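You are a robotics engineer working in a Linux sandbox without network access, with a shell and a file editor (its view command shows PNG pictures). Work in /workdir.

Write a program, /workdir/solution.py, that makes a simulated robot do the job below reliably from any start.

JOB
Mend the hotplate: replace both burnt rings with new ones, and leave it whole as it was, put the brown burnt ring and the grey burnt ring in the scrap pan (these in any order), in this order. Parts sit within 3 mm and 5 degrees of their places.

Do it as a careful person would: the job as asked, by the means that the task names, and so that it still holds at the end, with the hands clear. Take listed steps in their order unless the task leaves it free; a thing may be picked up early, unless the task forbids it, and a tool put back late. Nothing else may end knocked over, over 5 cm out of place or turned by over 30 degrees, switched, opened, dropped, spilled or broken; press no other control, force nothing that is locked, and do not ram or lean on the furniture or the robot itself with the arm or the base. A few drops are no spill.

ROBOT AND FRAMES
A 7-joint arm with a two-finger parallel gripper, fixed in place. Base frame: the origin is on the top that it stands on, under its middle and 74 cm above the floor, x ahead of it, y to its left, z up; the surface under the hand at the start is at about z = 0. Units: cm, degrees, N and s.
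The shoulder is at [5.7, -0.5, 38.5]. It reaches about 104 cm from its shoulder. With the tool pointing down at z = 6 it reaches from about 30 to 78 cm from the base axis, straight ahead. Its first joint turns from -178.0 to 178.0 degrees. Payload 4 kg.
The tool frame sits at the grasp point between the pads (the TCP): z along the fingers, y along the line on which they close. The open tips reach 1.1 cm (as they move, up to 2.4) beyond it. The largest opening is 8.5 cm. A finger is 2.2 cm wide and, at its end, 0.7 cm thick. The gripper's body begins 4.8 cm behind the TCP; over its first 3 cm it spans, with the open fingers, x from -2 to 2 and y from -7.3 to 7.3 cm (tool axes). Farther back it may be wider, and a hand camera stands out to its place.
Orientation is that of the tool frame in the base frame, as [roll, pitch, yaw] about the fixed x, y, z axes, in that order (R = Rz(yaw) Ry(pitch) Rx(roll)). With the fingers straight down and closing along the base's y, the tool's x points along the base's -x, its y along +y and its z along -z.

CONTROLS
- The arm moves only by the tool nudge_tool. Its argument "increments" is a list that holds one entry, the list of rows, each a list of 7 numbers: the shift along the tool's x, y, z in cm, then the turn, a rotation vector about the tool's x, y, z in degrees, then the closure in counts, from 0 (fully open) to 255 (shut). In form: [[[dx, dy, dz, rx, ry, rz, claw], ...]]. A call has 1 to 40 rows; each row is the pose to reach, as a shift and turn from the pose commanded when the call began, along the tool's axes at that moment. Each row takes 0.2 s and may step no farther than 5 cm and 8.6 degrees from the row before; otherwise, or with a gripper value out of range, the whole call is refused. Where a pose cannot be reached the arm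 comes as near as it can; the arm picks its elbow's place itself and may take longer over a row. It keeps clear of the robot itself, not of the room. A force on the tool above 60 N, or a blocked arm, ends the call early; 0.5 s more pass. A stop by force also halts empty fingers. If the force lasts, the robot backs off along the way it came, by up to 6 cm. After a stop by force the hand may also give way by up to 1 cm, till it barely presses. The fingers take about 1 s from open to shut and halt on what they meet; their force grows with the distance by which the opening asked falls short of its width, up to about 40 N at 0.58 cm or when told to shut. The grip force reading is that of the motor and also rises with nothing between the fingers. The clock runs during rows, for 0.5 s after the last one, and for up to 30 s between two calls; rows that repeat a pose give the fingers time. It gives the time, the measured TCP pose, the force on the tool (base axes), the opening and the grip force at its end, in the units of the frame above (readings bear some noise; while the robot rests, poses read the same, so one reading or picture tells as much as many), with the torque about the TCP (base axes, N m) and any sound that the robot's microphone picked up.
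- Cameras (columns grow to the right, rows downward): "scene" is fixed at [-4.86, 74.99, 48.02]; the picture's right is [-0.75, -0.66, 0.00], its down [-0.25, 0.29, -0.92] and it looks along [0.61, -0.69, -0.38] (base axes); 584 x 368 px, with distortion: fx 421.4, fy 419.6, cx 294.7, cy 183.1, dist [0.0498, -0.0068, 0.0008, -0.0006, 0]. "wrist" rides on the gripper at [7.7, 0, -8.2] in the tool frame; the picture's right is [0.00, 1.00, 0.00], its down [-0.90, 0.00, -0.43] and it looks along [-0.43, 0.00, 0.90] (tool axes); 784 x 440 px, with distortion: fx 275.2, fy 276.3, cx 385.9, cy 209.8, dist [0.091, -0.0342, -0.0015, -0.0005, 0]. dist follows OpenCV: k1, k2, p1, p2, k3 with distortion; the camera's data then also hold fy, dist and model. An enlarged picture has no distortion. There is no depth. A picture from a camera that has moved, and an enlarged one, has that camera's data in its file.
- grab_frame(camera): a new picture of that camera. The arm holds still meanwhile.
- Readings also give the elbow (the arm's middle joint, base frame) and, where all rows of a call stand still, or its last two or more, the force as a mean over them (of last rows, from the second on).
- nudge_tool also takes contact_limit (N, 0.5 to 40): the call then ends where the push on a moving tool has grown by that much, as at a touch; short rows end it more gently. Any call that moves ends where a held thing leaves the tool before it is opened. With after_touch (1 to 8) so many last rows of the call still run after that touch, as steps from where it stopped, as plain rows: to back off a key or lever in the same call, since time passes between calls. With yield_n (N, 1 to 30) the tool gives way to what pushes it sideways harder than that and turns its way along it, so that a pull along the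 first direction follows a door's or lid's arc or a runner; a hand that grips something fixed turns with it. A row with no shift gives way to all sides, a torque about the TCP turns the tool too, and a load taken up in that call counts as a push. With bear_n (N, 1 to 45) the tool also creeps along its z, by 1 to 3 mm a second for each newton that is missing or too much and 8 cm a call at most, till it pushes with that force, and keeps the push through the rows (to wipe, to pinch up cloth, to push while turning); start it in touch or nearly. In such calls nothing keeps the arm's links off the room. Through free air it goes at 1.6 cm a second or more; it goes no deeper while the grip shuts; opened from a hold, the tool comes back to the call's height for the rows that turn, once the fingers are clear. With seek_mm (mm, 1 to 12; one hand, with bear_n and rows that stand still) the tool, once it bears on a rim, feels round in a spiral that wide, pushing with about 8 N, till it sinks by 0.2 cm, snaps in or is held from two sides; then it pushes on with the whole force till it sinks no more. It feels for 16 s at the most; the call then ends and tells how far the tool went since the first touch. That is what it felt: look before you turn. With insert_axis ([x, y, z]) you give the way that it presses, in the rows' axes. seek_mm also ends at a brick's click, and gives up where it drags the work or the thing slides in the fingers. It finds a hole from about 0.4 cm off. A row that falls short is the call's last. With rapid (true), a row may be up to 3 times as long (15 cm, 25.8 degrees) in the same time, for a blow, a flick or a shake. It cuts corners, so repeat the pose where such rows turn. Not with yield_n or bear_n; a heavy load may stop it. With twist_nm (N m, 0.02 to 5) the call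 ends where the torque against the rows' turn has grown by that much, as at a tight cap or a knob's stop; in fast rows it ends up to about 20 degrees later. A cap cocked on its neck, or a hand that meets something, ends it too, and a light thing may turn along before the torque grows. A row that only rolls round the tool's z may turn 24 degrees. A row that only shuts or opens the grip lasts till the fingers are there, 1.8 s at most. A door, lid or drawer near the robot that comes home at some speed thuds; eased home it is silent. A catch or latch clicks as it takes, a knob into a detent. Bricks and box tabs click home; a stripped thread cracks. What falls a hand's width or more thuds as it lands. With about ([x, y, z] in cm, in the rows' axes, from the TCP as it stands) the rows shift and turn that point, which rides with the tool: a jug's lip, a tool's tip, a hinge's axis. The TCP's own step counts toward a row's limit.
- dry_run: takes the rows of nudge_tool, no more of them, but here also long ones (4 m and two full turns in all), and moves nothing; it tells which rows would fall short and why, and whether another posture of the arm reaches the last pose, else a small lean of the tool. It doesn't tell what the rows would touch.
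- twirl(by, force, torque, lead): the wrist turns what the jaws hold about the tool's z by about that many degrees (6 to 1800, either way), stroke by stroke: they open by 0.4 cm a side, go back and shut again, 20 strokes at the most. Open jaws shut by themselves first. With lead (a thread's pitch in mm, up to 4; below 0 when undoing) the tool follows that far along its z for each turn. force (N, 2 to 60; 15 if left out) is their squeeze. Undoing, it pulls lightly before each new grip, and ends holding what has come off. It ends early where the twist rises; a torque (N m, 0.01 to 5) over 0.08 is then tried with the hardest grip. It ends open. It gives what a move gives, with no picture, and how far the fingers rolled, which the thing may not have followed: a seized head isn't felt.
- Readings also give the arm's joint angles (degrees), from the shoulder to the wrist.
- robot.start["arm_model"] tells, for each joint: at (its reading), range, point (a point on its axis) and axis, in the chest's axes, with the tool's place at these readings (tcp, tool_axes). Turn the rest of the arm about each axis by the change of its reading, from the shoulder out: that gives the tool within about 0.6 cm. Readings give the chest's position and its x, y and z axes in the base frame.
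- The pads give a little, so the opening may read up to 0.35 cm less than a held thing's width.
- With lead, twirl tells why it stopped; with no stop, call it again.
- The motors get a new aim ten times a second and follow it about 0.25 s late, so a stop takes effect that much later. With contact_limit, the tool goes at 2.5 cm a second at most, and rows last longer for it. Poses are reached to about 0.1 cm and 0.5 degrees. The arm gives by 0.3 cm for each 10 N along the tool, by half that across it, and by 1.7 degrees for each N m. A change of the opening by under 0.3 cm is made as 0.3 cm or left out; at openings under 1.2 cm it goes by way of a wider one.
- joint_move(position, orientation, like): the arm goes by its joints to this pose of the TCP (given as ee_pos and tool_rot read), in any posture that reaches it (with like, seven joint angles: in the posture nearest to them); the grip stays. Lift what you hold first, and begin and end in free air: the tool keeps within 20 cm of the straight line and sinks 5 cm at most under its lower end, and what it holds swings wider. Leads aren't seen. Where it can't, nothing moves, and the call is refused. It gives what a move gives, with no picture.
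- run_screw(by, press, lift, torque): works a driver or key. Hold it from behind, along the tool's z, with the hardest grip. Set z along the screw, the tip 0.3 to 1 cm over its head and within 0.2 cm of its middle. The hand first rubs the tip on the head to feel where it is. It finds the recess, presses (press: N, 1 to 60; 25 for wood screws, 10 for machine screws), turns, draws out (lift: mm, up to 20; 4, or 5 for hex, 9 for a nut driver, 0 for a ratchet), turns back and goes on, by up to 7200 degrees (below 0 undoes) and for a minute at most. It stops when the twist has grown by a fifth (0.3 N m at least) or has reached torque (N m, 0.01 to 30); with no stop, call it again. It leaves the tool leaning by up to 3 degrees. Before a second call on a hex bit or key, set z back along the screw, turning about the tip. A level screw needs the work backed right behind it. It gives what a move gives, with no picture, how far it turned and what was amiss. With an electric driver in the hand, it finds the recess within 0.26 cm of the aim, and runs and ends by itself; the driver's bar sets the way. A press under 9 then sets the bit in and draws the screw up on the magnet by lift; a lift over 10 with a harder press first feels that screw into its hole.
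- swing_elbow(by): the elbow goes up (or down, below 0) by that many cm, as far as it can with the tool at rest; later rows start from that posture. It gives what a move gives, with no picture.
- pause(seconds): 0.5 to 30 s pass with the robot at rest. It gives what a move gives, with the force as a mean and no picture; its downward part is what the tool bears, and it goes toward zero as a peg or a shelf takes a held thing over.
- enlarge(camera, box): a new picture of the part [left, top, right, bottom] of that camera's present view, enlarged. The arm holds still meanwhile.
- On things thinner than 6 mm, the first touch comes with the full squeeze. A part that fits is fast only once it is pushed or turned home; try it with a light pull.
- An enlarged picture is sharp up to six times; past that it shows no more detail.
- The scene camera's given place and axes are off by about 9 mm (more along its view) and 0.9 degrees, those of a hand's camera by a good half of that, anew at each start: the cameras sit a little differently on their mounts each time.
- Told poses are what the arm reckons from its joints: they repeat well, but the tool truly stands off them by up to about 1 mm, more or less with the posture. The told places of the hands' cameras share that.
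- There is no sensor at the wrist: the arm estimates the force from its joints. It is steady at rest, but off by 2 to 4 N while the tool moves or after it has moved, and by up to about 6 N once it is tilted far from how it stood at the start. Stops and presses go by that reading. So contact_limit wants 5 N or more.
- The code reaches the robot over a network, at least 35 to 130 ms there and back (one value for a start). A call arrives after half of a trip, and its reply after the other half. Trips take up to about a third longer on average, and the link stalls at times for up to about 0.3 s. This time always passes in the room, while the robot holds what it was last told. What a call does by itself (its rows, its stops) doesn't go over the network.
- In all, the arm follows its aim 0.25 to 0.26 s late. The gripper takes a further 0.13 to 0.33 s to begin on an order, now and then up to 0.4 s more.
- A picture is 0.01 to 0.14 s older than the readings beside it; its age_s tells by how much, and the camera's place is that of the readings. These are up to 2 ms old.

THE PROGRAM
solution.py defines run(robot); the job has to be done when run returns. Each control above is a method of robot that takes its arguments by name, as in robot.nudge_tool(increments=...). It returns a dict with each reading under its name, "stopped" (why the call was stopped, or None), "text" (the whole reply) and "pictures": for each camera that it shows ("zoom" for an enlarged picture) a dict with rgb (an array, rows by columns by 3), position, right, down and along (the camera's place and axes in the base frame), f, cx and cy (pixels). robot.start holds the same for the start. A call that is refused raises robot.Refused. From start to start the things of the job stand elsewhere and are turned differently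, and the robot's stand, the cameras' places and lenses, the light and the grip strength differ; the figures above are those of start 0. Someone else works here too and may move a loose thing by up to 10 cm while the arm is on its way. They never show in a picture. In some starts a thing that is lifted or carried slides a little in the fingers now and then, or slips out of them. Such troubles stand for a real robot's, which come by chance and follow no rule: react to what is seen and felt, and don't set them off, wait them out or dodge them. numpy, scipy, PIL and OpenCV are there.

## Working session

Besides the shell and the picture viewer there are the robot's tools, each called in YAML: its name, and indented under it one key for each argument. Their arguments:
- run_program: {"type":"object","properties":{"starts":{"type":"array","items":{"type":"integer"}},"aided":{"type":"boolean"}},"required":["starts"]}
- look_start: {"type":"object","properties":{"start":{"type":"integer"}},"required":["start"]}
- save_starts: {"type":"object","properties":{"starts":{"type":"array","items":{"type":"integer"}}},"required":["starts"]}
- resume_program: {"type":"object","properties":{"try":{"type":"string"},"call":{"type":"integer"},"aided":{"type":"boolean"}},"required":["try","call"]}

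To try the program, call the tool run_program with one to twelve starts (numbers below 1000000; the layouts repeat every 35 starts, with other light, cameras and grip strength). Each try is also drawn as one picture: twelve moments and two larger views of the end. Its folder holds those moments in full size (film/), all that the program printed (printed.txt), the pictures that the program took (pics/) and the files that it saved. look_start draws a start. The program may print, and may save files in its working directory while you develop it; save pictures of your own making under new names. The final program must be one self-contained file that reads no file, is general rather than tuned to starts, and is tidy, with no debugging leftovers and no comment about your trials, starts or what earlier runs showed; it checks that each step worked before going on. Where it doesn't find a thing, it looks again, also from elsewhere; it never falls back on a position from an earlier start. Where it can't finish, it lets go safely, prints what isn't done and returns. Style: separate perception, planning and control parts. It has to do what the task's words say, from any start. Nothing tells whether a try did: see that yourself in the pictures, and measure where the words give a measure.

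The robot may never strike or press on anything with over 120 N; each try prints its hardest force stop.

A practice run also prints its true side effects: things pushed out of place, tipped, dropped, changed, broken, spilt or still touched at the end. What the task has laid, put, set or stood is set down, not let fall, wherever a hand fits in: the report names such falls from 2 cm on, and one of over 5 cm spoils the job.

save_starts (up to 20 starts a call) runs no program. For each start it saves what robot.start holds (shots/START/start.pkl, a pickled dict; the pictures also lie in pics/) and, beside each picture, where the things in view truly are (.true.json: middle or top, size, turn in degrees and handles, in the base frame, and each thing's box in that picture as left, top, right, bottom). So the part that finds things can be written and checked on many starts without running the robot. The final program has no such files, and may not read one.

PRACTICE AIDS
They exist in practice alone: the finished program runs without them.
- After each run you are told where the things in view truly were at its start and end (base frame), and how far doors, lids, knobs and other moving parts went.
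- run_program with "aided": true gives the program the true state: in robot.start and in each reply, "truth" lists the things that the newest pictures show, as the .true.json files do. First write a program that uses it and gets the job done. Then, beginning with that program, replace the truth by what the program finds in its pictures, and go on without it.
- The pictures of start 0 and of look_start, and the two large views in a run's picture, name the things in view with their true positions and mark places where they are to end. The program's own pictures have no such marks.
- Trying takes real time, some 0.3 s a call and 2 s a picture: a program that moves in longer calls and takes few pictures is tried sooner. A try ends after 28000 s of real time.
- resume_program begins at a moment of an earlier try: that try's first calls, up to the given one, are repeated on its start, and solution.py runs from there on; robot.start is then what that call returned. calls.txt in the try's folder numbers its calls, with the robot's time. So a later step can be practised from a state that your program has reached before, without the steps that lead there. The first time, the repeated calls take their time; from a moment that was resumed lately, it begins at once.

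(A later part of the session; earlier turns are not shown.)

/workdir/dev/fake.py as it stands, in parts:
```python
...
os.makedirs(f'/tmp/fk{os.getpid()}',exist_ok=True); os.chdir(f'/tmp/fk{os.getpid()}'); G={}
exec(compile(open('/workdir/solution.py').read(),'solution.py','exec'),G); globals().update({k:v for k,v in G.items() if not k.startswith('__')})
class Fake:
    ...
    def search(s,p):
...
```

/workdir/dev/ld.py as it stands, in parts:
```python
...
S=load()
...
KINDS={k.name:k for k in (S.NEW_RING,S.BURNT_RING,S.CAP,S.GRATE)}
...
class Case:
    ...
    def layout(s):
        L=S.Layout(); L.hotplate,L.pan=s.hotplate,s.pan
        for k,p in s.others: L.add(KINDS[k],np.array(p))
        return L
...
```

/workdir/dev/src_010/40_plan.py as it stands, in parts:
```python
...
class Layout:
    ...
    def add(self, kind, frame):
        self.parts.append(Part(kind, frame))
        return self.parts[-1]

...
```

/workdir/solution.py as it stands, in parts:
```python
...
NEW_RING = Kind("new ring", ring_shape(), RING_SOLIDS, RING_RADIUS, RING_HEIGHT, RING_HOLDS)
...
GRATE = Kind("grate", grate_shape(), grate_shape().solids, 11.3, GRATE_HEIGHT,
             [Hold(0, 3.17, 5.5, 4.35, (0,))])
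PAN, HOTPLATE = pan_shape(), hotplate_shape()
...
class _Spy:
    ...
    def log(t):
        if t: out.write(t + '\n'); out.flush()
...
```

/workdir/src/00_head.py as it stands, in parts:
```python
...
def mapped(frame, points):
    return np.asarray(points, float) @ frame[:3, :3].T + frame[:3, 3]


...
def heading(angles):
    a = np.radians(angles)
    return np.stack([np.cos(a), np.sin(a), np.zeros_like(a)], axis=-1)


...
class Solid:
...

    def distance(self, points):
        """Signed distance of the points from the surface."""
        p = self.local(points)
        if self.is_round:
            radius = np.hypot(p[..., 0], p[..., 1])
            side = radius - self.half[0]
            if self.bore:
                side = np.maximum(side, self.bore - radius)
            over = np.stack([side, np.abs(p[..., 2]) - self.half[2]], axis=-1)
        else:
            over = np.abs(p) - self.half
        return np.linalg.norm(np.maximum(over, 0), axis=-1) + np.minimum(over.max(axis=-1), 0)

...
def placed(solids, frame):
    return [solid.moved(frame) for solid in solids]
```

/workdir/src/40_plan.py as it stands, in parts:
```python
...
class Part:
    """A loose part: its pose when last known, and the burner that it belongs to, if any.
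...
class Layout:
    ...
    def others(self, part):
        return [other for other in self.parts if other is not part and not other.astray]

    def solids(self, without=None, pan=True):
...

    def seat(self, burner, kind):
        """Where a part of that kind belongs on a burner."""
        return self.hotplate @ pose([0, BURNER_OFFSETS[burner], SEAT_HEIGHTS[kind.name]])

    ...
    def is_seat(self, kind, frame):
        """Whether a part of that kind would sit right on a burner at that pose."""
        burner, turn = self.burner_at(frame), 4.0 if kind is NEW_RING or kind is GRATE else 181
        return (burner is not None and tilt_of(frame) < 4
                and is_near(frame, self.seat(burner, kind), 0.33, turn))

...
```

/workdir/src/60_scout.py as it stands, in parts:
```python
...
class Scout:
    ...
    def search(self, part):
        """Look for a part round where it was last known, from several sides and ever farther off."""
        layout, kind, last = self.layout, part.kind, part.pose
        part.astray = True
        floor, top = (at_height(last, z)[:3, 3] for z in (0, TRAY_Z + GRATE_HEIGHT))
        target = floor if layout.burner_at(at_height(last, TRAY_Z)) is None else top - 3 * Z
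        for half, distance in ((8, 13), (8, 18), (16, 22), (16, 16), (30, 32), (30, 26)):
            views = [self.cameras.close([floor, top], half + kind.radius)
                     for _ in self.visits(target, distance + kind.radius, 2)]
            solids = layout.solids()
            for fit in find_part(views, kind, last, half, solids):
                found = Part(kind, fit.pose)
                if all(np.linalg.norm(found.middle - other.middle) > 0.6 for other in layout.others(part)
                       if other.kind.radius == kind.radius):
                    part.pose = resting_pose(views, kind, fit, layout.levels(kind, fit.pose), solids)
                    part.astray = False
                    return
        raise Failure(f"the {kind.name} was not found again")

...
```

```bash
cd /workdir && ls runs/014_start3 && cat runs/014_start3/printed.txt && tail -3 runs/014_start3/calls.txt | cut -c1-200; du -sh runs; df -h /workdir | tail -1; grep -h "SEE.*new ring" runs/014_*/log.txt | cut -c1-140
```

```text
calls.txt
cases.txt
film
film.png
log.txt
pics
printed.txt
solution.py
the cap slipped out of the fingers; trying again
the cap slipped out of the fingers; trying again
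the fingers did not get hold of the cap; trying again
the grate slipped out of the fingers; trying again
The hotplate is mended and both burnt rings are in the scrap pan.
460 638.2 s enlarge
461 638.5 s dry_run
462 640.6 s nudge_tool
840M	runs
/dev/vda        252G  2.3G   79G   3% /
 SEE#86 new ring True (26.09 27.15 0.00 y-39.3 t0.0) err(-0.01 0.05 0.00 y-0.3) true[26.1, 27.1, 0.8] t0
 SEE#98 new ring True (60.08 7.14 9.90 y89.0 t0.0) err(-0.02 0.14 0.00 y-1.0) true[60.1, 7.0, 10.7] t0
 SEE#188 new ring True (18.74 14.78 0.00 y92.9 t0.0) err(0.04 0.08 0.00 y-0.1) true[18.7, 14.7, 0.8] t0
 SEE#200 new ring True (40.10 7.05 9.90 y90.4 t0.0) err(0.10 0.05 0.00 y0.4) true[40.0, 7.0, 10.7] t0
 SEE#89 new ring True (43.91 35.82 0.00 y-177.3 t0.0) err(-0.09 0.02 0.00 y0.7) true[44.0, 35.8, 0.8] t0
 SEE#101 new ring True (54.89 17.08 9.90 y89.4 t0.0) err(-0.11 -0.02 0.00 y-0.6) true[55.0, 17.1, 10.7] t0
 SEE#221 new ring True (16.43 28.77 0.00 y-30.1 t0.0) err(-0.07 0.07 0.00 y-1.1) true[16.5, 28.7, 0.8] t0
 SEE#233 new ring True (34.82 17.03 9.90 y89.7 t0.0) err(-0.08 0.03 0.00 y-1.3) true[34.9, 17.0, 10.7] t0
 SEE#268 new ring True (34.80 17.08 9.90 y89.9 t0.0) err(-0.10 0.08 0.00 y-1.1) true[34.9, 17.0, 10.7] t0
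 SEE#280 new ring True (17.50 33.90 0.00 y137.2 t0.0) err(-0.10 -0.00 0.00 y0.2) true[17.6, 33.9, 0.8] t0
 SEE#328 new ring True (17.47 33.90 0.00 y137.2 t0.0) err(-0.13 0.00 0.00 y0.2) true[17.6, 33.9, 0.8] t0
 SEE#340 new ring True (34.77 16.99 9.90 y89.4 t0.0) err(-0.13 0.09 0.00 y-0.6) true[34.9, 16.9, 10.7] t0
 SEE#112 new ring True (15.82 24.36 0.00 y-0.9 t0.0) err(0.02 0.06 0.00 y0.1) true[15.8, 24.3, 0.8] t0
 SEE#124 new ring True (54.98 11.99 9.90 y93.7 t0.0) err(-0.12 0.09 0.00 y-1.3) true[55.1, 11.9, 10.7] t0
 SEE#241 new ring True (17.94 16.48 0.00 y9.0 t0.0) err(-0.06 0.08 0.00 y0.0) true[18.0, 16.4, 0.8] t0
 SEE#253 new ring True (24.86 29.19 0.00 y-45.1 t0.0) err(-0.04 0.09 0.00 y-0.1) true[24.9, 29.1, 0.8] t0
 SEE#258 new ring True (24.87 29.17 0.00 y-45.0 t0.0) err(-0.03 0.07 0.00 y-0.0) true[24.9, 29.1, 0.8] t0
 SEE#271 new ring True (34.86 12.04 9.90 y88.7 t0.0) err(-0.14 -0.06 0.00 y-1.3) true[35.0, 12.1, 10.7] t0
```

```bash
cd /workdir && python3 - <<'E'
def sub(p,a,b):
    s=open(p).read(); assert s.count(a)==1,(p,a,s.count(a)); open(p,'w').write(s.replace(a,b))
sub('src/00_head.py','''    def distance(self, points):
''','''    def core(self):
        """Points that lie well inside."""
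        rim = list((self.half[0] - 0.5) * heading(np.arange(15, 360, 30))) * self.is_round
        return mapped(self.frame, rim + [0 * X] * (not self.bore))

    def distance(self, points):
''')
sub('src/40_plan.py','''    def seat(self, burner, kind):
''','''    def admits(self, part, frame):
        """Whether a part could be at a pose without reaching into anything else."""
        core = np.vstack([solid.core() for solid in placed(part.kind.solids, frame)])
        return core[:, 2].min() > 0 and all(solid.distance(core).min() > 0
                                            for solid in self.solids(without=part))

    def seat(self, burner, kind):
''')
sub('src/40_plan.py',"4.0 if kind is NEW_RING or kind is GRATE else 181","2.8 if kind is NEW_RING or kind is GRATE else 181")
sub('src/60_scout.py','''                found = Part(kind, fit.pose)
                if all(np.linalg.norm(found.middle - other.middle) > 0.6 for other in layout.others(part)
                       if other.kind.radius == kind.radius):
''','''                if layout.admits(part, fit.pose):
''')
sub('dev/ld.py',"L.add(KINDS[k],np.array(p))","L.parts.append(S.Part(KINDS[k],np.array(p)))")
E
./build.sh; cp solution.py /tmp/sol_fake.py; sed -i "s#open('/workdir/solution.py')#open(os.environ.get('SOL','/workdir/solution.py'))#" dev/fake.py
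(SOL=/tmp/sol_fake.py nohup python3 dev/fake.py $(for i in $(seq 0 34); do echo $i:1; done) > /tmp/mc1.txt 2>&1 &)
cat > dev/sum.py <<'E'
import sys,glob,re
for pat in sys.argv[1:]:
  for d in sorted(glob.glob(f'/workdir/runs/{pat}*'),key=lambda d:(d.split('_')[0],int(d.split('start')[-1].split('_')[0]))):
    T=open(d+'/log.txt').read().splitlines(); out=[]; worst=0
    for l in T:
        w=l.split()
        e=re.search(r'err\((\S+) (\S+) (\S+) y(\S+)\)',l); e=e and list(map(float,e.groups()))
        big=e and (max(map(abs,e[:3]))>0.28 or (('new ring' in l or 'grate' in l) and abs(e[3])>2.2))
        E=' e'+','.join('%.1f'%x for x in e) if big else ''
        if l.startswith('PLAN'): out.append(w[1][0]+('-NONE' if ' none' in l else w[w.index('lean')+1]+'w'*(float(w[w.index('open')+1])<3)+'_'*('bench' in l)+'T'*('TIGHT' in l)))
        elif 'slipped' in l: out.append('*')
        elif l.startswith('PRINT The hot'): out.append('OK')
        elif l.startswith(('PRINT','Trace',' PUT F')) or 'Error' in l or 'KNOB' in l or 'REFUSED' in l: out.append('['+l[:110]+']')
        elif l.startswith((' SEE',' PAN')) and (' False ' in l or big): out.append('{'+w[0]+' F'*(' False ' in l)+E+'}')
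        elif l.startswith(' FOUND'): out.append('{'+w[0][5:]+' found'+E+'}')
        elif l.startswith(' GRIP') and (big or re.search(r'0\.[1-9]',l.split(']')[0])): out.append('{'+w[0]+E+'}')
        elif l.startswith('HOTPLATE False'): out.append('{hotF}')
        elif 'STOP' in l and 'left the' not in l and 'touch' not in l and 'the force on the' not in l: out.append('<'+w[0]+l.split('STOP')[1][:40]+'>')
    print(d.split('/')[-1],*out)
E
python3 dev/sum.py 014
```

```text
2081 solution.py
014_start0 g0 c0 b10_ n0 c0 g0 g0 c0 b10_ n-20 c0 g0 b20 {PAN#263 F} b10 OK
014_start3 g0 c0 b0_ {GRIP#79} n0 c10 * {#119 found} c10 g0 g0 c0 b10_ n0 c0 * {#251 found e3.3,-5.5,0.1,2.1} n0_ c-0 {SEE#285 e2.9,-4.8,1.0,2.3} c10 {SEE#289 e3.5,-5.1,1.1,2.3} c-0 {SEE#293 e3.8,-4.8,1.5,2.3} c-0 {SEE#297 e3.8,-4.7,1.5,2.3} [PRINT the fingers did not get hold of the cap; trying again] {#311 found} n0 c0 g0 * {#377 found} g2 b30 b20 OK
014_start30 g0 c0 b0_ n-NONE n-10 {GRIP#119 e-0.2,0.1,0.1,-4.9} c10 g0 {GRIP#153} g0 c0 b-10_ n-NONE n10wT [ PUT FAILED] n0 c-20 g0 b20 b10 OK
```

run_program:
  starts: [4,5,6,7,9,10,12,13]
  aided: true

```text
start 4: the program ran to its end; ended at 616 s after 465 calls; force stops 0; side effects: none; picture: runs/015_start4/film.png
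truly, at the start (base frame, cm): new flame ring middle [33.4, 18.6, 0.8], turned 70.0 degrees; burner cap middle [55.0, 2.0, 11.7], turned 180.0 degrees; pan grate middle [55.0, 2.0, 11.3], turned 180.0 degrees; new flame ring middle [14.9, 17.5, 0.8], turned -24.0 degrees; burner cap middle [35.0, 2.0, 11.7], turned 180.0 degrees; pan grate middle [35.0, 2.0, 11.3], turned 180.0 degrees; burnt ring middle [55.0, 2.0, 10.7], turned 180.0 degrees; burnt ring middle [35.0, 2.0, 10.7], turned 180.0 degrees; scrap top [76.9, 4.3, 0.4], turned -178.0 degrees; salvaged hotplate middle [45.0, 1.0, 5.6], turned 180.0 degrees; salvaged hotplate right knob middle [35.0, 14.1, 4.5], turned to 0.0 degrees (shut 0.0, open 90.0); salvaged hotplate left knob middle [55.0, 14.1, 4.5], turned to 0.0 degrees (shut 0.0, open 90.0)
truly, at the end (base frame, cm): new flame ring middle [55.1, 2.0, 10.7], turned -180.0 degrees; burner cap middle [55.0, 2.0, 11.7], turned -180.0 degrees; pan grate middle [55.0, 2.1, 11.3], turned -180.0 degrees; new flame ring middle [35.0, 2.1, 10.7], turned 180.0 degrees; burner cap middle [35.0, 2.1, 11.7], turned 179.0 degrees; pan grate middle [35.0, 2.1, 11.3], turned -180.0 degrees; burnt ring middle [79.9, 4.4, 1.2], turned 137.0 degrees; burnt ring middle [73.3, 4.1, 1.2], turned -178.0 degrees; scrap top [76.9, 4.3, 0.4], turned -178.0 degrees; scrap pan middle [76.9, 4.3, 1.5], turned -178.0 degrees; salvaged hotplate left knob middle [55.0, 14.1, 4.5], turned to 0.0 degrees (shut 0.0, open 90.0); salvaged hotplate middle [45.0, 1.0, 5.6], turned 180.0 degrees; salvaged hotplate right knob middle [35.0, 14.1, 4.5], turned to 0.0 degrees (shut 0.0, open 90.0)
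truly, parts that move: salvaged hotplate right knob turns from 0 (shut) to 90 (open) degrees: 0 at the start, 0 to 0 on the way, 0 at the end; salvaged hotplate left knob turns from 0 (shut) to 90 (open) degrees: 0 at the start, 0 to 0 on the way, 0 at the end
the new ring slipped out of the fingers; trying again
the cap slipped out of the fingers; trying again
the burnt ring slipped out of the fingers; trying again
The hotplate is mended and both burnt rings are in the scrap pan.

start 5: the program ran to its end; ended at 453 s after 321 calls; force stops 0; side effects: none; picture: runs/015_start5/film.png
truly, at the start (base frame, cm): new flame ring middle [37.2, 29.8, 0.8], turned -130.0 degrees; burner cap middle [60.0, 12.0, 11.7], turned -180.0 degrees; pan grate middle [60.0, 12.0, 11.3], turned -180.0 degrees; new flame ring middle [22.7, 23.6, 0.8], turned 173.0 degrees; burner cap middle [40.0, 12.0, 11.7], turned -180.0 degrees; pan grate middle [40.0, 12.0, 11.3], turned -180.0 degrees; burnt ring middle [60.0, 12.0, 10.7], turned -180.0 degrees; burnt ring middle [40.0, 12.0, 10.7], turned -180.0 degrees; scrap top [83.1, 23.7, 0.4], turned -172.0 degrees; leaflet middle [59.2, -14.3, 13.3], turned -180.0 degrees; salvaged hotplate middle [50.0, 11.0, 5.6], turned -180.0 degrees; salvaged hotplate right knob middle [40.0, 24.1, 4.5], turned to 0.0 degrees (shut 0.0, open 90.0)
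truly, at the end (base frame, cm): new flame ring middle [60.1, 11.9, 10.7], turned 180.0 degrees; burner cap middle [60.1, 11.9, 11.7], turned 180.0 degrees; pan grate middle [60.1, 11.9, 11.3], turned 180.0 degrees; new flame ring middle [40.0, 12.0, 10.7], turned -180.0 degrees; burner cap middle [40.0, 12.0, 11.7], turned 180.0 degrees; pan grate middle [40.0, 12.0, 11.3], turned -180.0 degrees; burnt ring middle [86.2, 24.1, 1.2], turned 159.0 degrees; burnt ring middle [79.5, 23.1, 1.2], turned -157.0 degrees; scrap top [83.1, 23.7, 0.4], turned -172.0 degrees; scrap pan middle [83.1, 23.7, 1.5], turned -172.0 degrees; salvaged hotplate left knob middle [60.0, 24.1, 4.5], turned to 0.0 degrees (shut 0.0, open 90.0); salvaged hotplate middle [50.0, 11.0, 5.6], turned 180.0 degrees; salvaged hotplate right knob middle [40.0, 24.1, 4.5], turned to 0.0 degrees (shut 0.0, open 90.0); leaflet middle [59.2, -14.3, 13.3], turned -180.0 degrees
truly, parts that move: salvaged hotplate right knob turns from 0 (shut) to 90 (open) degrees: 0 at the start, 0 to 0 on the way, 0 at the end; salvaged hotplate left knob turns from 0 (shut) to 90 (open) degrees: -0 at the start, -0 to -0 on the way, 0 at the end
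the fingers did not get hold of the burnt ring; trying again
The hotplate is mended and both burnt rings are in the scrap pan.

start 6: the program ran to its end; ended at 474 s after 324 calls; force stops 0; side effects: none; picture: runs/015_start6/film.png
truly, at the start (base frame, cm): new flame ring middle [17.3, 28.1, 0.8], turned 51.0 degrees; burner cap middle [55.0, 17.0, 11.7], turned 180.0 degrees; pan grate middle [55.0, 17.0, 11.3], turned 180.0 degrees; new flame ring middle [4.1, 28.5, 0.8], turned -155.0 degrees; burner cap middle [35.0, 17.0, 11.7], turned 180.0 degrees; pan grate middle [35.0, 17.0, 11.3], turned 180.0 degrees; burnt ring middle [55.0, 17.0, 10.7], turned 180.0 degrees; burnt ring middle [35.0, 17.0, 10.7], turned 180.0 degrees; scrap top [78.8, 25.8, 0.4], turned 161.0 degrees; salvaged hotplate left knob middle [55.0, 29.1, 4.5], turned to 0.0 degrees (shut 0.0, open 90.0); salvaged hotplate right knob middle [35.0, 29.1, 4.5], turned to 0.0 degrees (shut 0.0, open 90.0); salvaged hotplate middle [45.0, 16.0, 5.6], turned 180.0 degrees
truly, at the end (base frame, cm): new flame ring middle [54.9, 17.0, 10.7], turned 180.0 degrees; burner cap middle [55.0, 17.0, 11.7], turned -180.0 degrees; pan grate middle [55.0, 17.0, 11.3], turned 180.0 degrees; new flame ring middle [34.9, 17.0, 10.7], turned -180.0 degrees; burner cap middle [34.9, 17.0, 11.7], turned -179.0 degrees; pan grate middle [34.9, 17.0, 11.3], turned 180.0 degrees; burnt ring middle [81.8, 25.0, 1.2], turned 177.0 degrees; burnt ring middle [75.3, 27.1, 1.2], turned -135.0 degrees; scrap top [78.8, 25.8, 0.4], turned 161.0 degrees; scrap pan middle [78.8, 25.8, 1.5], turned 161.0 degrees; salvaged hotplate left knob middle [55.0, 29.1, 4.5], turned to 0.0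 degrees (shut 0.0, open 90.0); salvaged hotplate middle [45.0, 16.0, 5.6], turned 180.0 degrees; salvaged hotplate right knob middle [35.0, 29.1, 4.5], turned to 0.0 degrees (shut 0.0, open 90.0)
truly, parts that move: salvaged hotplate left knob turns from 0 (shut) to 90 (open) degrees: 0 at the start, 0 to 0 on the way, 0 at the end; salvaged hotplate right knob turns from 0 (shut) to 90 (open) degrees: 0 at the start, 0 to 0 on the way, 0 at the end
the grate slipped out of the fingers; trying again
The hotplate is mended and both burnt rings are in the scrap pan.

start 7: the program ran to its end; ended at 461 s after 323 calls; force stops 0; side effects: none; picture: runs/015_start7/film.png
truly, at the start (base frame, cm): new flame ring middle [33.9, 29.2, 0.8], turned -15.0 degrees; burner cap middle [60.0, 12.0, 11.7], turned 180.0 degrees; pan grate middle [60.0, 12.0, 11.3], turned 180.0 degrees; new flame ring middle [20.3, 26.3, 0.8], turned 75.0 degrees; burner cap middle [40.0, 12.0, 11.7], turned 180.0 degrees; pan grate middle [40.0, 12.0, 11.3], turned 180.0 degrees; burnt ring middle [60.0, 12.0, 10.7], turned 180.0 degrees; burnt ring middle [40.0, 12.0, 10.7], turned 180.0 degrees; scrap top [81.7, 11.7, 0.4], turned 172.0 degrees; salvaged hotplate middle [50.0, 11.0, 5.6], turned 180.0 degrees; salvaged hotplate left knob middle [60.0, 24.1, 4.5], turned to 0.0 degrees (shut 0.0, open 90.0); leaflet middle [44.9, -18.9, 13.3], turned -166.0 degrees; salvaged hotplate right knob middle [40.0, 24.1, 4.5], turned to 0.0 degrees (shut 0.0, open 90.0); scrap pan middle [81.7, 11.7, 1.5], turned 172.0 degrees
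truly, at the end (base frame, cm): new flame ring middle [60.1, 12.0, 10.7], turned 179.0 degrees; burner cap middle [60.0, 11.9, 11.7], turned 180.0 degrees; pan grate middle [60.1, 12.0, 11.3], turned 180.0 degrees; new flame ring middle [40.0, 12.0, 10.7], turned -180.0 degrees; burner cap middle [40.0, 12.1, 11.7], turned 180.0 degrees; pan grate middle [40.1, 12.0, 11.3], turned -180.0 degrees; burnt ring middle [84.7, 11.3, 1.2], turned 173.0 degrees; burnt ring middle [78.9, 12.1, 1.2], turned -143.0 degrees; scrap top [81.7, 11.7, 0.4], turned 172.0 degrees; scrap pan middle [81.7, 11.7, 1.5], turned 172.0 degrees; salvaged hotplate left knob middle [60.0, 24.1, 4.5], turned to 0.0 degrees (shut 0.0, open 90.0); salvaged hotplate middle [50.0, 11.0, 5.6], turned 180.0 degrees; salvaged hotplate right knob middle [40.0, 24.1, 4.5], turned to 0.0 degrees (shut 0.0, open 90.0)
truly, parts that move: salvaged hotplate left knob turns from 0 (shut) to 90 (open) degrees: 0 at the start, 0 to 0 on the way, 0 at the end; salvaged hotplate right knob turns from 0 (shut) to 90 (open) degrees: 0 at the start, 0 to 0 on the way, 0 at the end
the fingers did not get hold of the new ring; trying again
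The hotplate is mended and both burnt rings are in the scrap pan.

start 9: the program ran to its end; ended at 520 s after 352 calls; force stops 0; side effects: none; picture: runs/015_start9/film.png
truly, at the start (base frame, cm): new flame ring middle [24.8, 22.7, 0.8], turned -46.0 degrees; burner cap middle [60.0, 7.0, 11.7], turned 180.0 degrees; pan grate middle [60.0, 7.0, 11.3], turned 180.0 degrees; new flame ring middle [21.9, 13.7, 0.8], turned 56.0 degrees; burner cap middle [40.0, 7.0, 11.7], turned 180.0 degrees; pan grate middle [40.0, 7.0, 11.3], turned 180.0 degrees; burnt ring middle [60.0, 7.0, 10.7], turned 180.0 degrees; burnt ring middle [40.0, 7.0, 10.7], turned 180.0 degrees; scrap top [86.8, 14.9, 0.4], turned 175.0 degrees; salvaged hotplate middle [50.0, 6.0, 5.6], turned 180.0 degrees; salvaged hotplate right knob middle [40.0, 19.1, 4.5], turned to 0.0 degrees (shut 0.0, open 90.0); salvaged hotplate left knob middle [60.0, 19.1, 4.5], turned to 0.0 degrees (shut 0.0, open 90.0)
truly, at the end (base frame, cm): new flame ring middle [60.0, 7.0, 10.7], turned 179.0 degrees; burner cap middle [60.0, 7.0, 11.7], turned 180.0 degrees; pan grate middle [60.1, 7.0, 11.3], turned -180.0 degrees; new flame ring middle [40.0, 7.1, 10.7], turned -180.0 degrees; burner cap middle [40.0, 7.1, 11.7], turned 180.0 degrees; pan grate middle [40.0, 7.0, 11.3], turned -180.0 degrees; burnt ring middle [89.8, 14.8, 1.2], turned -139.0 degrees; burnt ring middle [83.2, 15.2, 1.2], turned -154.0 degrees; scrap top [86.8, 14.9, 0.4], turned 175.0 degrees; scrap pan middle [86.8, 14.9, 1.5], turned 175.0 degrees; salvaged hotplate left knob middle [60.0, 19.1, 4.5], turned to 0.0 degrees (shut 0.0, open 90.0); salvaged hotplate middle [50.0, 6.0, 5.6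], turned 180.0 degrees
truly, parts that move: salvaged hotplate right knob turns from 0 (shut) to 90 (open) degrees: 0 at the start, 0 to 0 on the way, 0 at the end; salvaged hotplate left knob turns from 0 (shut) to 90 (open) degrees: 0 at the start, 0 to 0 on the way, 0 at the end
the burnt ring slipped out of the fingers; trying again
the new ring slipped out of the fingers; trying again
The hotplate is mended and both burnt rings are in the scrap pan.

start 10: the program ran to its end; ended at 575 s after 384 calls; force stops 0; side effects: none; picture: runs/015_start10/film.png
truly, at the start (base frame, cm): new flame ring middle [32.6, 33.5, 0.8], turned -39.0 degrees; burner cap middle [45.0, 17.0, 11.7], turned 180.0 degrees; pan grate middle [45.0, 17.0, 11.3], turned 180.0 degrees; new flame ring middle [20.0, 32.7, 0.8], turned -170.0 degrees; burner cap middle [25.0, 17.0, 11.7], turned 180.0 degrees; pan grate middle [25.0, 17.0, 11.3], turned 180.0 degrees; burnt ring middle [45.0, 17.0, 10.7], turned 180.0 degrees; burnt ring middle [25.0, 17.0, 10.7], turned 180.0 degrees; scrap top [72.5, 22.6, 0.4], turned -177.0 degrees; leaflet middle [39.9, -17.3, 13.3], turned 174.0 degrees; salvaged hotplate middle [35.0, 16.0, 5.6], turned 180.0 degrees
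truly, at the end (base frame, cm): new flame ring middle [45.0, 17.0, 10.7], turned 180.0 degrees; burner cap middle [45.0, 16.9, 11.7], turned 180.0 degrees; pan grate middle [45.0, 17.0, 11.3], turned 180.0 degrees; new flame ring middle [25.0, 16.9, 10.7], turned -180.0 degrees; burner cap middle [25.0, 17.0, 11.7], turned -180.0 degrees; pan grate middle [25.0, 17.0, 11.3], turned 180.0 degrees; burnt ring middle [69.6, 22.5, 1.2], turned -178.0 degrees; burnt ring middle [75.5, 22.9, 1.2], turned -92.0 degrees; scrap top [72.5, 22.6, 0.4], turned -177.0 degrees; scrap pan middle [72.5, 22.6, 1.5], turned -177.0 degrees; salvaged hotplate left knob middle [45.0, 29.1, 4.5], turned to 0.0 degrees (shut 0.0, open 90.0); salvaged hotplate middle [35.0, 16.0, 5.6], turned 180.0 degrees
truly, parts that move: salvaged hotplate right knob turns from 0 (shut) to 90 (open) degrees: 0 at the start, 0 to 0 on the way, 0 at the end; salvaged hotplate left knob turns from 0 (shut) to 90 (open) degrees: 0 at the start, 0 to 0 on the way, 0 at the end
the grate slipped out of the fingers; trying again
the fingers did not get hold of the burnt ring; trying again
the burnt ring slipped out of the fingers; trying again
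The hotplate is mended and both burnt rings are in the scrap pan.

start 12: the program ran to its end; ended at 444 s after 320 calls; force stops 0; side effects: none; picture: runs/015_start12/film.png
truly, at the start (base frame, cm): new flame ring middle [22.1, 25.4, 0.8], turned -88.0 degrees; burner cap middle [60.0, 12.0, 11.7], turned 180.0 degrees; pan grate middle [60.0, 12.0, 11.3], turned 180.0 degrees; new flame ring middle [42.5, 29.2, 0.8], turned -69.0 degrees; burner cap middle [40.0, 12.0, 11.7], turned 180.0 degrees; pan grate middle [40.0, 12.0, 11.3], turned 180.0 degrees; burnt ring middle [60.0, 12.0, 10.7], turned 180.0 degrees; burnt ring middle [40.0, 12.0, 10.7], turned 180.0 degrees; scrap top [85.6, 15.7, 0.4], turned 163.0 degrees; salvaged hotplate right knob middle [40.0, 24.1, 4.5], turned to 0.0 degrees (shut 0.0, open 90.0)
truly, at the end (base frame, cm): new flame ring middle [40.0, 12.0, 10.7], turned 179.0 degrees; burner cap middle [60.0, 11.9, 11.7], turned 177.0 degrees; pan grate middle [60.1, 12.0, 11.3], turned 180.0 degrees; new flame ring middle [60.0, 12.0, 10.7], turned 179.0 degrees; burner cap middle [40.0, 11.9, 11.7], turned 180.0 degrees; pan grate middle [40.1, 11.9, 11.3], turned 180.0 degrees; burnt ring middle [88.7, 14.9, 1.2], turned 151.0 degrees; burnt ring middle [82.2, 16.9, 1.2], turned 166.0 degrees; scrap top [85.6, 15.7, 0.4], turned 163.0 degrees; scrap pan middle [85.6, 15.7, 1.5], turned 163.0 degrees; salvaged hotplate left knob middle [60.0, 24.1, 4.5], turned to 0.0 degrees (shut 0.0, open 90.0); salvaged hotplate middle [50.0, 11.0, 5.6], turned 180.0 degrees; salvaged hotplate right knob middle [40.0, 24.1, 4.5], turned to 0.0 degrees (shut 0.0, open 90.0)
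truly, parts that move: salvaged hotplate right knob turns from 0 (shut) to 90 (open) degrees: 0 at the start, 0 to 0 on the way, 0 at the end; salvaged hotplate left knob turns from 0 (shut) to 90 (open) degrees: 0 at the start, 0 to 0 on the way, 0 at the end
the burnt ring slipped out of the fingers; trying again
The hotplate is mended and both burnt rings are in the scrap pan.

start 13: the program ran to its end; ended at 434 s after 293 calls; force stops 0; side effects: none; picture: runs/015_start13/film.png
truly, at the start (base frame, cm): new flame ring middle [33.3, 10.0, 0.8], turned -21.0 degrees; burner cap middle [54.4, -30.4, 11.7], turned 135.0 degrees; pan grate middle [54.4, -30.4, 11.3], turned 135.0 degrees; new flame ring middle [47.9, -1.1, 0.8], turned -55.0 degrees; burner cap middle [40.3, -16.3, 11.7], turned 135.0 degrees; pan grate middle [40.3, -16.3, 11.3], turned 135.0 degrees; burnt ring middle [54.4, -30.4, 10.7], turned 135.0 degrees; burnt ring middle [40.3, -16.3, 10.7], turned 135.0 degrees; scrap top [79.9, -41.1, 0.4], turned 143.0 degrees; salvaged hotplate right knob middle [48.9, -7.7, 4.5], turned to 0.0 degrees (shut 0.0, open 90.0); salvaged hotplate middle [46.7, -24.0, 5.6], turned 135.0 degrees; salvaged hotplate left knob middle [63.0, -21.8, 4.5], turned to 0.0 degrees (shut 0.0, open 90.0)
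truly, at the end (base frame, cm): new flame ring middle [40.3, -16.3, 10.7], turned 135.0 degrees; burner cap middle [54.4, -30.5, 11.7], turned 135.0 degrees; pan grate middle [54.5, -30.4, 11.3], turned 135.0 degrees; new flame ring middle [54.4, -30.4, 10.7], turned 134.0 degrees; burner cap middle [40.3, -16.3, 11.7], turned 135.0 degrees; pan grate middle [40.3, -16.3, 11.3], turned 135.0 degrees; burnt ring middle [76.9, -38.9, 1.2], turned 128.0 degrees; burnt ring middle [82.4, -43.0, 1.2], turned 173.0 degrees; scrap top [79.9, -41.1, 0.4], turned 143.0 degrees; scrap pan middle [79.9, -41.1, 1.5], turned 143.0 degrees; salvaged hotplate left knob middle [63.0, -21.8, 4.5], turned to 0.0 degrees (shut 0.0, open 90.0); salvaged hotplate middle [46.7, -24.0, 5.6], turned 135.0 degrees; salvaged hotplate right knob middle [48.9, -7.7, 4.5], turned to 0.0 degrees (shut 0.0, open 90.0)
truly, parts that move: salvaged hotplate right knob turns from 0 (shut) to 90 (open) degrees: 0 at the start, 0 to 0 on the way, 0 at the end; salvaged hotplate left knob turns from 0 (shut) to 90 (open) degrees: 0 at the start, 0 to 0 on the way, 0 at the end
The hotplate is mended and both burnt rings are in the scrap pan.
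```

```bash
cd /workdir && python3 dev/sum.py 015; cat /tmp/mc1.txt
```

```text
015_start4 g0 c0 b0_ n-10 c0 g0 g0 c-10 b-10_ n-30_ n-30 * {#273 found} n-10 {GRIP#297} {SEE#310 e-0.0,-0.1,0.0,11.1} n0 c-10 * {#333 found} c-10 g0 b10 * {#413 found} b10 b0 OK
015_start5 g0 c0 b10_ n0 c10 g0 g0 c0 b10_ n0 {GRIP#196} c0 g0 b30 b20 [PRINT the fingers did not get hold of the burnt ring; trying again] {#287 found} b20 OK
015_start6 g0 c0 b0_ n0 c0 g0 g0 c0 b0_ n0 c10 g0 * {#239 found} g2 b20 b10 OK
015_start7 g0 c0 b10_ {GRIP#76} n-10 c10 g0 g0 c0 b-10_ n0 [PRINT the fingers did not get hold of the new ring; trying again] {#203 found} n0 c0 g0 b20 b20 OK
015_start9 g0 c0 b10_ n0 c0 g0 g0 c0 b10_ * {#184 found} b10_ n-20 * {#232 found} n-20 c-10 g0 b30 b20 OK
015_start10 g0 c0 b0_ n-10 c0 g0 {GRIP#130} g0 * {#153 found} g0 c-10 b-10_ n-10 c-10 g0 b10 [PRINT the fingers did not get hold of the burnt ring; trying again] {#302 found} b-10 * {#332 found} b-10 b0 OK
015_start12 g0 c0 b10_ n-10 c0 {GRIP#110} g0 g0 {GRIP#144} c0 b10_ n0 c0 g0 {GRIP#229} b30 b20 * {#286 found} b20 OK
015_start13 g0 c0 b20_ n-10 c0 g0 g0 c0 b20_ n0 c0 g0 b38 b20 OK
0:1 cpu 9 t 326 g0 c0 b-10_ n0 c0 g0 g0 c0 * b10_ n-20 c10 g0 * g0 b20 b10 * b10 OK
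1:1 cpu 9 t 288 g0 c0 b10_ n-10 c0 g0 g0 c0 b0_ * n-30 c0 g0 b30 b20 OK
2:1 cpu 11 t 342 g0 c0 * b0_ n0 c0 g0 g0 c0 b0_ n-20 c0 * c0 g0 b20 b0 * b0w OK
3:1 cpu 11 t 327 g0 c0 b10_ n0 * n0 c0 g0 g0 c0 b0_ n-10 c0 g0 b30 * b30 b20 OK
4:1 cpu 10 t 335 g0 c0 b10_ n-10 c0 g0 g0 c-10 * c10 b0_ n-30_ * n-10 c-10 g0 b10 b0 OK
5:1 cpu 9 t 301 g0 c0 b10_ n0 c0 g0 g0 * g0 c0 * b-10_ n0 c0 g0 b30 b20 OK
6:1 cpu 8 t 293 g0 c0 b0_ n0 c0 g0 g0 c0 b0_ * n0 c0 g0 b20 b10 OK
7:1 cpu 10 t 325 g0 c0 b10_ n-10 c0 g0 g0 * g0 c0 b-10_ n0 c0 g0 b20 * b20w b20 OK
8:1 cpu 10 t 314 g0 c0 b10_ n-10 c0 g0 g0 c0 b10_ * n0 * n0 c0 g0 b30 b20 OK
9:1 cpu 10 t 330 g0 c0 b10_ n0 c0 g0 * g0 g0 c0 b10_ n-20 c0 g0 b30 b20 * b20 OK
10:1 cpu 7 t 281 g0 c0 b0_ n-10 c0 g0 g0 c-10 b-10_ * n-10 c-10 g0 b10 b0 OK
11:1 cpu 19 t 208 g0 c0 * c0 b10_ n0 c0 g0 g0 c-10 b-10_ n-NONE n-NONE [PRINT Stopped because the new ring cannot be reached. Not done: the new ring of burner 2 is not in its place; the cap of burner 2 ]
12:1 cpu 9 t 314 g0 c0 * c0 b10_ n-10 c0 g0 g0 c0 b10_ n0 c0 g0 * g0 b30 b20 OK
13:1 cpu 14 t 316 g0 * c0 b20_ * n0 c0 g0 g0 c0 b20_ n0 c0 g0 b30 * b38 b20 OK
14:1 cpu 21 t 320 g0 c0 b10_ n0 c0 g0 g0 c0 * c0 b-10_ n-36_ n-10 c0 g0 b10 b30 OK
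15:1 cpu 24 t 329 g0 c0 b0_ n-10 c0 g0 g0 c-20 * c-20 b-10_ n-30_ n-10 c-20 g0 b10 b0 * b0 OK
16:1 cpu 17 t 321 g0 c0 * b-10_ n10 c0 g0 g0 c0 b-10_ n45_ n10 c0 g0 b-10 b-10 * b0 OK
17:1 cpu 10 t 292 g0 c0 b0_ n-10 c0 g0 g0 c0 b20_ * n-10 c0 g0 b10 b-10 OK
18:1 cpu 8 t 311 g0 c0 b0_ n0 c0 g0 g0 c-10 b-10_ n-10 * n-10 c-10 g0 b10 * b20 b0 OK
19:1 cpu 9 t 291 g0 c0 b0_ n10 c0 g0 g0 c0 b-10_ * n30 c0 g0 b0 b-10 OK
20:1 cpu 9 t 311 g0 c0 b-10_ n0 c0 g0 g0 c0 * b-10_ n0 c0 g0 b-10 * b-10 b-10 OK
21:1 cpu 30 t 348 g0 c0 b10_ n-20 c0 g0 g0 * g0 c0 b10_ n-30_ n0 c0 g0 b10 * b20w b10 OK
22:1 cpu 13 t 296 g0 c0 b10_ n-10 c0 g0 g0 c0 b-10_ * b-10_ n0 c0 g0 b20 b10 OK
23:1 cpu 9 t 314 g0 c0 b10_ n-10 c0 g0 g0 * c0 b10_ n0 * n0 c0 g0 b30 b30 OK
24:1 cpu 12 t 302 g0 c0 b0_ n-10 c0 g0 g0 c0 * c0 b-10_ n0 c0 g0 b20 b-10 OK
25:1 cpu 13 t 323 g0 c0 b0_ n-10 c0 g0 g0 c0 b0_ * b0_ n0 c0 g0 b20 * b20 b10 OK
26:1 cpu 10 t 322 g0 * g0 * c0 b10_ n-10 c0 g0 g0 c0 b0_ n-20 c0 g0 * g0 b30 b20 OK
27:1 cpu 10 t 313 g0 * g0 c0 b10_ n0 c0 g0 g0 c0 b10_ n0 c0 g0 b30 * b30 b20 OK
28:1 cpu 12 t 336 g0 c0 b10_ n-10 c0 g0 g0 * g0 c0 b-10_ n0 c0 * c0 g0 b20 b10 OK
29:1 cpu 10 t 319 g0 c0 b10_ n0 * n-10 c0 g0 g0 c0 b10_ n-20 c0 g0 b30 * b38 b20 OK
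30:1 cpu 36 t 218 g0 c0 b10_ n-10 c0 * c10 * c0 g0 g0 c0 b-10_ n-NONE n-NONE n-NONE n-NONE [PRINT Stopped because the new ring cannot be reached. Not done: the new ring of burner 2 is not in its place; the cap of burner 2 ]
31:1 cpu 12 t 318 g0 c0 b10_ n0 c0 g0 g0 * g0 c0 b-10_ n0 c0 g0 b-10 * b10 b10 OK
32:1 cpu 9 t 308 g0 c0 * b0_ n0 c0 g0 g0 c0 b10_ n0 c0 * c0 g0 b20 b10 OK
33:1 cpu 12 t 324 g0 c0 b10_ n0 c0 g0 g0 c0 b-10_ n0 * n0 c0 g0 b30 b20 * b20 OK
34:1 cpu 10 t 308 g0 c0 b10_ n10 c0 g0 g0 c0 b-10_ n0 * n0 c0 g0 b20 b20 OK
```

```bash
cd /workdir && for s in 5 7 10; do echo == $s; grep -B7 -A8 "did not get hold" runs/015_start$s/log.txt | grep -v "   fit" | cut -c1-170; done
```

```text
== 5
 SEE#273 burnt ring True (67.73 28.91 0.00 y89.9 t0.0) err(0.03 0.01 0.00 y-1.1) true[67.7, 28.9, 0.8] t0
  #274 n5 t384 67.38 29.04 6.46 | 179.7 -20.1 -30.2 F -1 1 1 w6.07 q 41 67 17 64 4 42 -68  
  #275 n8 t386 67.39 29.18 2.54 | -179.9 -20.3 -29.9 F -1 1 3 w6.07 q 41 70 17 64 4 38 -69  
  #276 n1 t388 67.39 29.21 2.64 | -179.8 -20.3 -29.9 F -2 1 3 w0.0 q 41 70 17 64 4 38 -69  
  #277 n1 t390 67.34 29.25 2.65 | -179.7 -20.3 -29.9 F -1 -0 1 w6.03 q 41 70 17 64 4 38 -69  
  #278 n9 t392 65.89 30.09 11.18 | -179.7 -20.3 -29.9 F -0 1 -1 w6.03 q 43 61 18 67 4 44 -68  
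PRINT the fingers did not get hold of the burnt ring; trying again
  #280 n7 t394 65.97 30.08 19.10 | -179.7 -20.3 -29.9 F 0 0 1 w6.03 q 43 55 18 65 4 52 -66  
  #281 n1 t396 65.87 30.03 19.12 | -179.7 -20.3 -29.9 F -1 1 1 w8.51 q 43 54 18 65 4 52 -66  
 SEARCH burnt ring from (67.73 28.91 0.00 y89.9 t0.0)
  #283 n5 t397 65.18 30.44 15.16 | 180.0 -14.9 -29.9 F -1 -0 3 w8.51 q 40 58 14 63 1 53 -63  
   TRUE#284 burnt ring [58.9, 28.6, 0.8] y178.0 t0
  #286 n14 t401 65.13 27.34 15.22 | -180.0 -15.0 30.0 F -0 1 1 w8.51 q 18 52 -11 78 12 37 -3  
 FOUND#287 burnt ring (58.96 28.66 0.00 y89.9 t0.0) err(0.06 0.06 0.00 y1.9) true[58.9, 28.6, 0.8] t0 [6.8s]
  #289 n10 t410 57.39 10.38 23.44 | -180.0 -15.0 30.0 F 0 0 1 w8.51 q -5 33 -19 101 9 34 13  
== 7
 SEE#189 new ring True (20.38 26.20 0.00 y-15.4 t0.0) err(0.08 -0.10 0.00 y-0.4) true[20.3, 26.3, 0.8] t0
  #190 n5 t275 20.39 26.18 6.11 | -180.0 -0.1 -0.4 F 0 0 1 w7.05 q 61 44 0 135 7 1 -68  
  #191 n8 t278 20.37 26.24 2.41 | -179.9 -0.2 -0.5 F -0 0 1 w7.05 q 62 52 1 134 6 -6 -68  
  #192 n1 t279 20.38 26.24 2.39 | -179.9 -0.2 -0.4 F 0 1 1 w0.0 q 62 52 1 134 6 -6 -68  
  #193 n1 t281 20.38 26.27 2.42 | -179.9 -0.1 -0.4 F 0 1 1 w6.99 q 62 52 1 134 6 -6 -68  
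  #194 n9 t284 20.38 26.17 11.23 | -179.9 -0.2 -0.5 F 1 -0 -0 w6.99 q 58 35 -3 134 11 11 -73  
PRINT the fingers did not get hold of the new ring; trying again
  #196 n7 t286 20.44 26.23 19.22 | -179.8 -0.2 -0.5 F 0 -2 -2 w6.99 q 54 21 -9 131 7 28 -69  
  #197 n1 t287 20.44 26.23 19.21 | -179.8 -0.2 -0.5 F 0 -1 -2 w8.52 q 54 21 -9 131 7 28 -69  
 SEARCH new ring from (20.38 26.20 0.00 y-15.4 t0.0)
  #199 n4 t288 21.29 26.14 15.71 | 180.0 0.3 -0.4 F 0 0 1 w8.52 q 54 27 -7 132 9 22 -68  
   TRUE#200 new flame ring [13.1, 27.7, 0.8] y75.0 t0
  #202 n13 t292 20.88 27.05 15.72 | 179.7 0.2 59.3 F -1 -1 1 w8.52 q 44 30 -22 130 27 25 -30  
 FOUND#203 new ring (13.23 27.66 0.00 y-15.4 t0.0) err(0.13 -0.04 0.00 y-0.4) true[13.1, 27.7, 0.8] t0 [4.7s]
  #205 n17 t301 56.90 12.12 23.34 | -179.7 -14.8 -0.5 F -1 -1 0 w8.52 q 10 31 -8 102 14 34 -28  
== 10
 SEE#288 burnt ring True (65.07 8.91 0.00 y59.9 t0.0) err(0.07 0.01 0.00 y-0.1) true[65.0, 8.9, 0.8] t0
  #289 n5 t428 64.88 8.83 6.25 | -179.9 -10.0 29.9 F 2 -2 3 w7.04 q -3 59 -17 85 20 30 8  
  #290 n8 t431 64.97 8.79 2.52 | 179.8 -9.9 29.6 F 1 -0 4 w7.04 q -2 62 -15 84 21 27 7  
  #291 n1 t432 64.98 8.79 2.56 | 179.8 -10.0 29.6 F 1 -1 4 w0.0 q -2 62 -15 84 21 27 7  
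  #292 n1 t434 64.96 8.81 2.55 | 179.8 -10.0 29.6 F 1 2 4 w7.08 q -2 62 -15 84 21 27 7  
  #293 n9 t437 64.14 8.36 11.29 | 179.8 -10.0 29.6 F 2 -3 3 w7.08 q -5 53 -20 86 21 35 7  
PRINT the fingers did not get hold of the burnt ring; trying again
  #295 n7 t439 64.19 8.38 19.32 | 179.8 -10.0 29.6 F -1 -0 2 w7.08 q -7 46 -22 84 18 44 10  
  #296 n1 t440 64.19 8.38 19.31 | 179.8 -10.0 29.6 F -1 -0 2 w8.51 q -7 46 -22 84 18 44 10  
 SEARCH burnt ring from (65.07 8.91 0.00 y59.9 t0.0)
  #298 n5 t442 62.43 7.42 15.15 | -179.9 -15.3 29.6 F 2 -0 1 w8.51 q -10 46 -22 95 19 28 10  
   TRUE#299 burnt ring [59.6, 14.9, 0.8] y145.0 t0
  #301 n13 t446 65.03 5.94 15.18 | -179.8 -14.8 89.4 F 1 -2 2 w8.51 q -23 62 -45 72 29 58 71  
 FOUND#302 burnt ring (59.68 14.92 0.00 y59.8 t0.0) err(0.08 0.02 0.00 y4.8) true[59.6, 14.9, 0.8] t0 [7.6s]
  #304 n11 t456 45.02 13.75 23.38 | -179.9 -14.7 89.4 F 2 -0 3 w8.51 q -28 37 -54 110 23 42 55  
```

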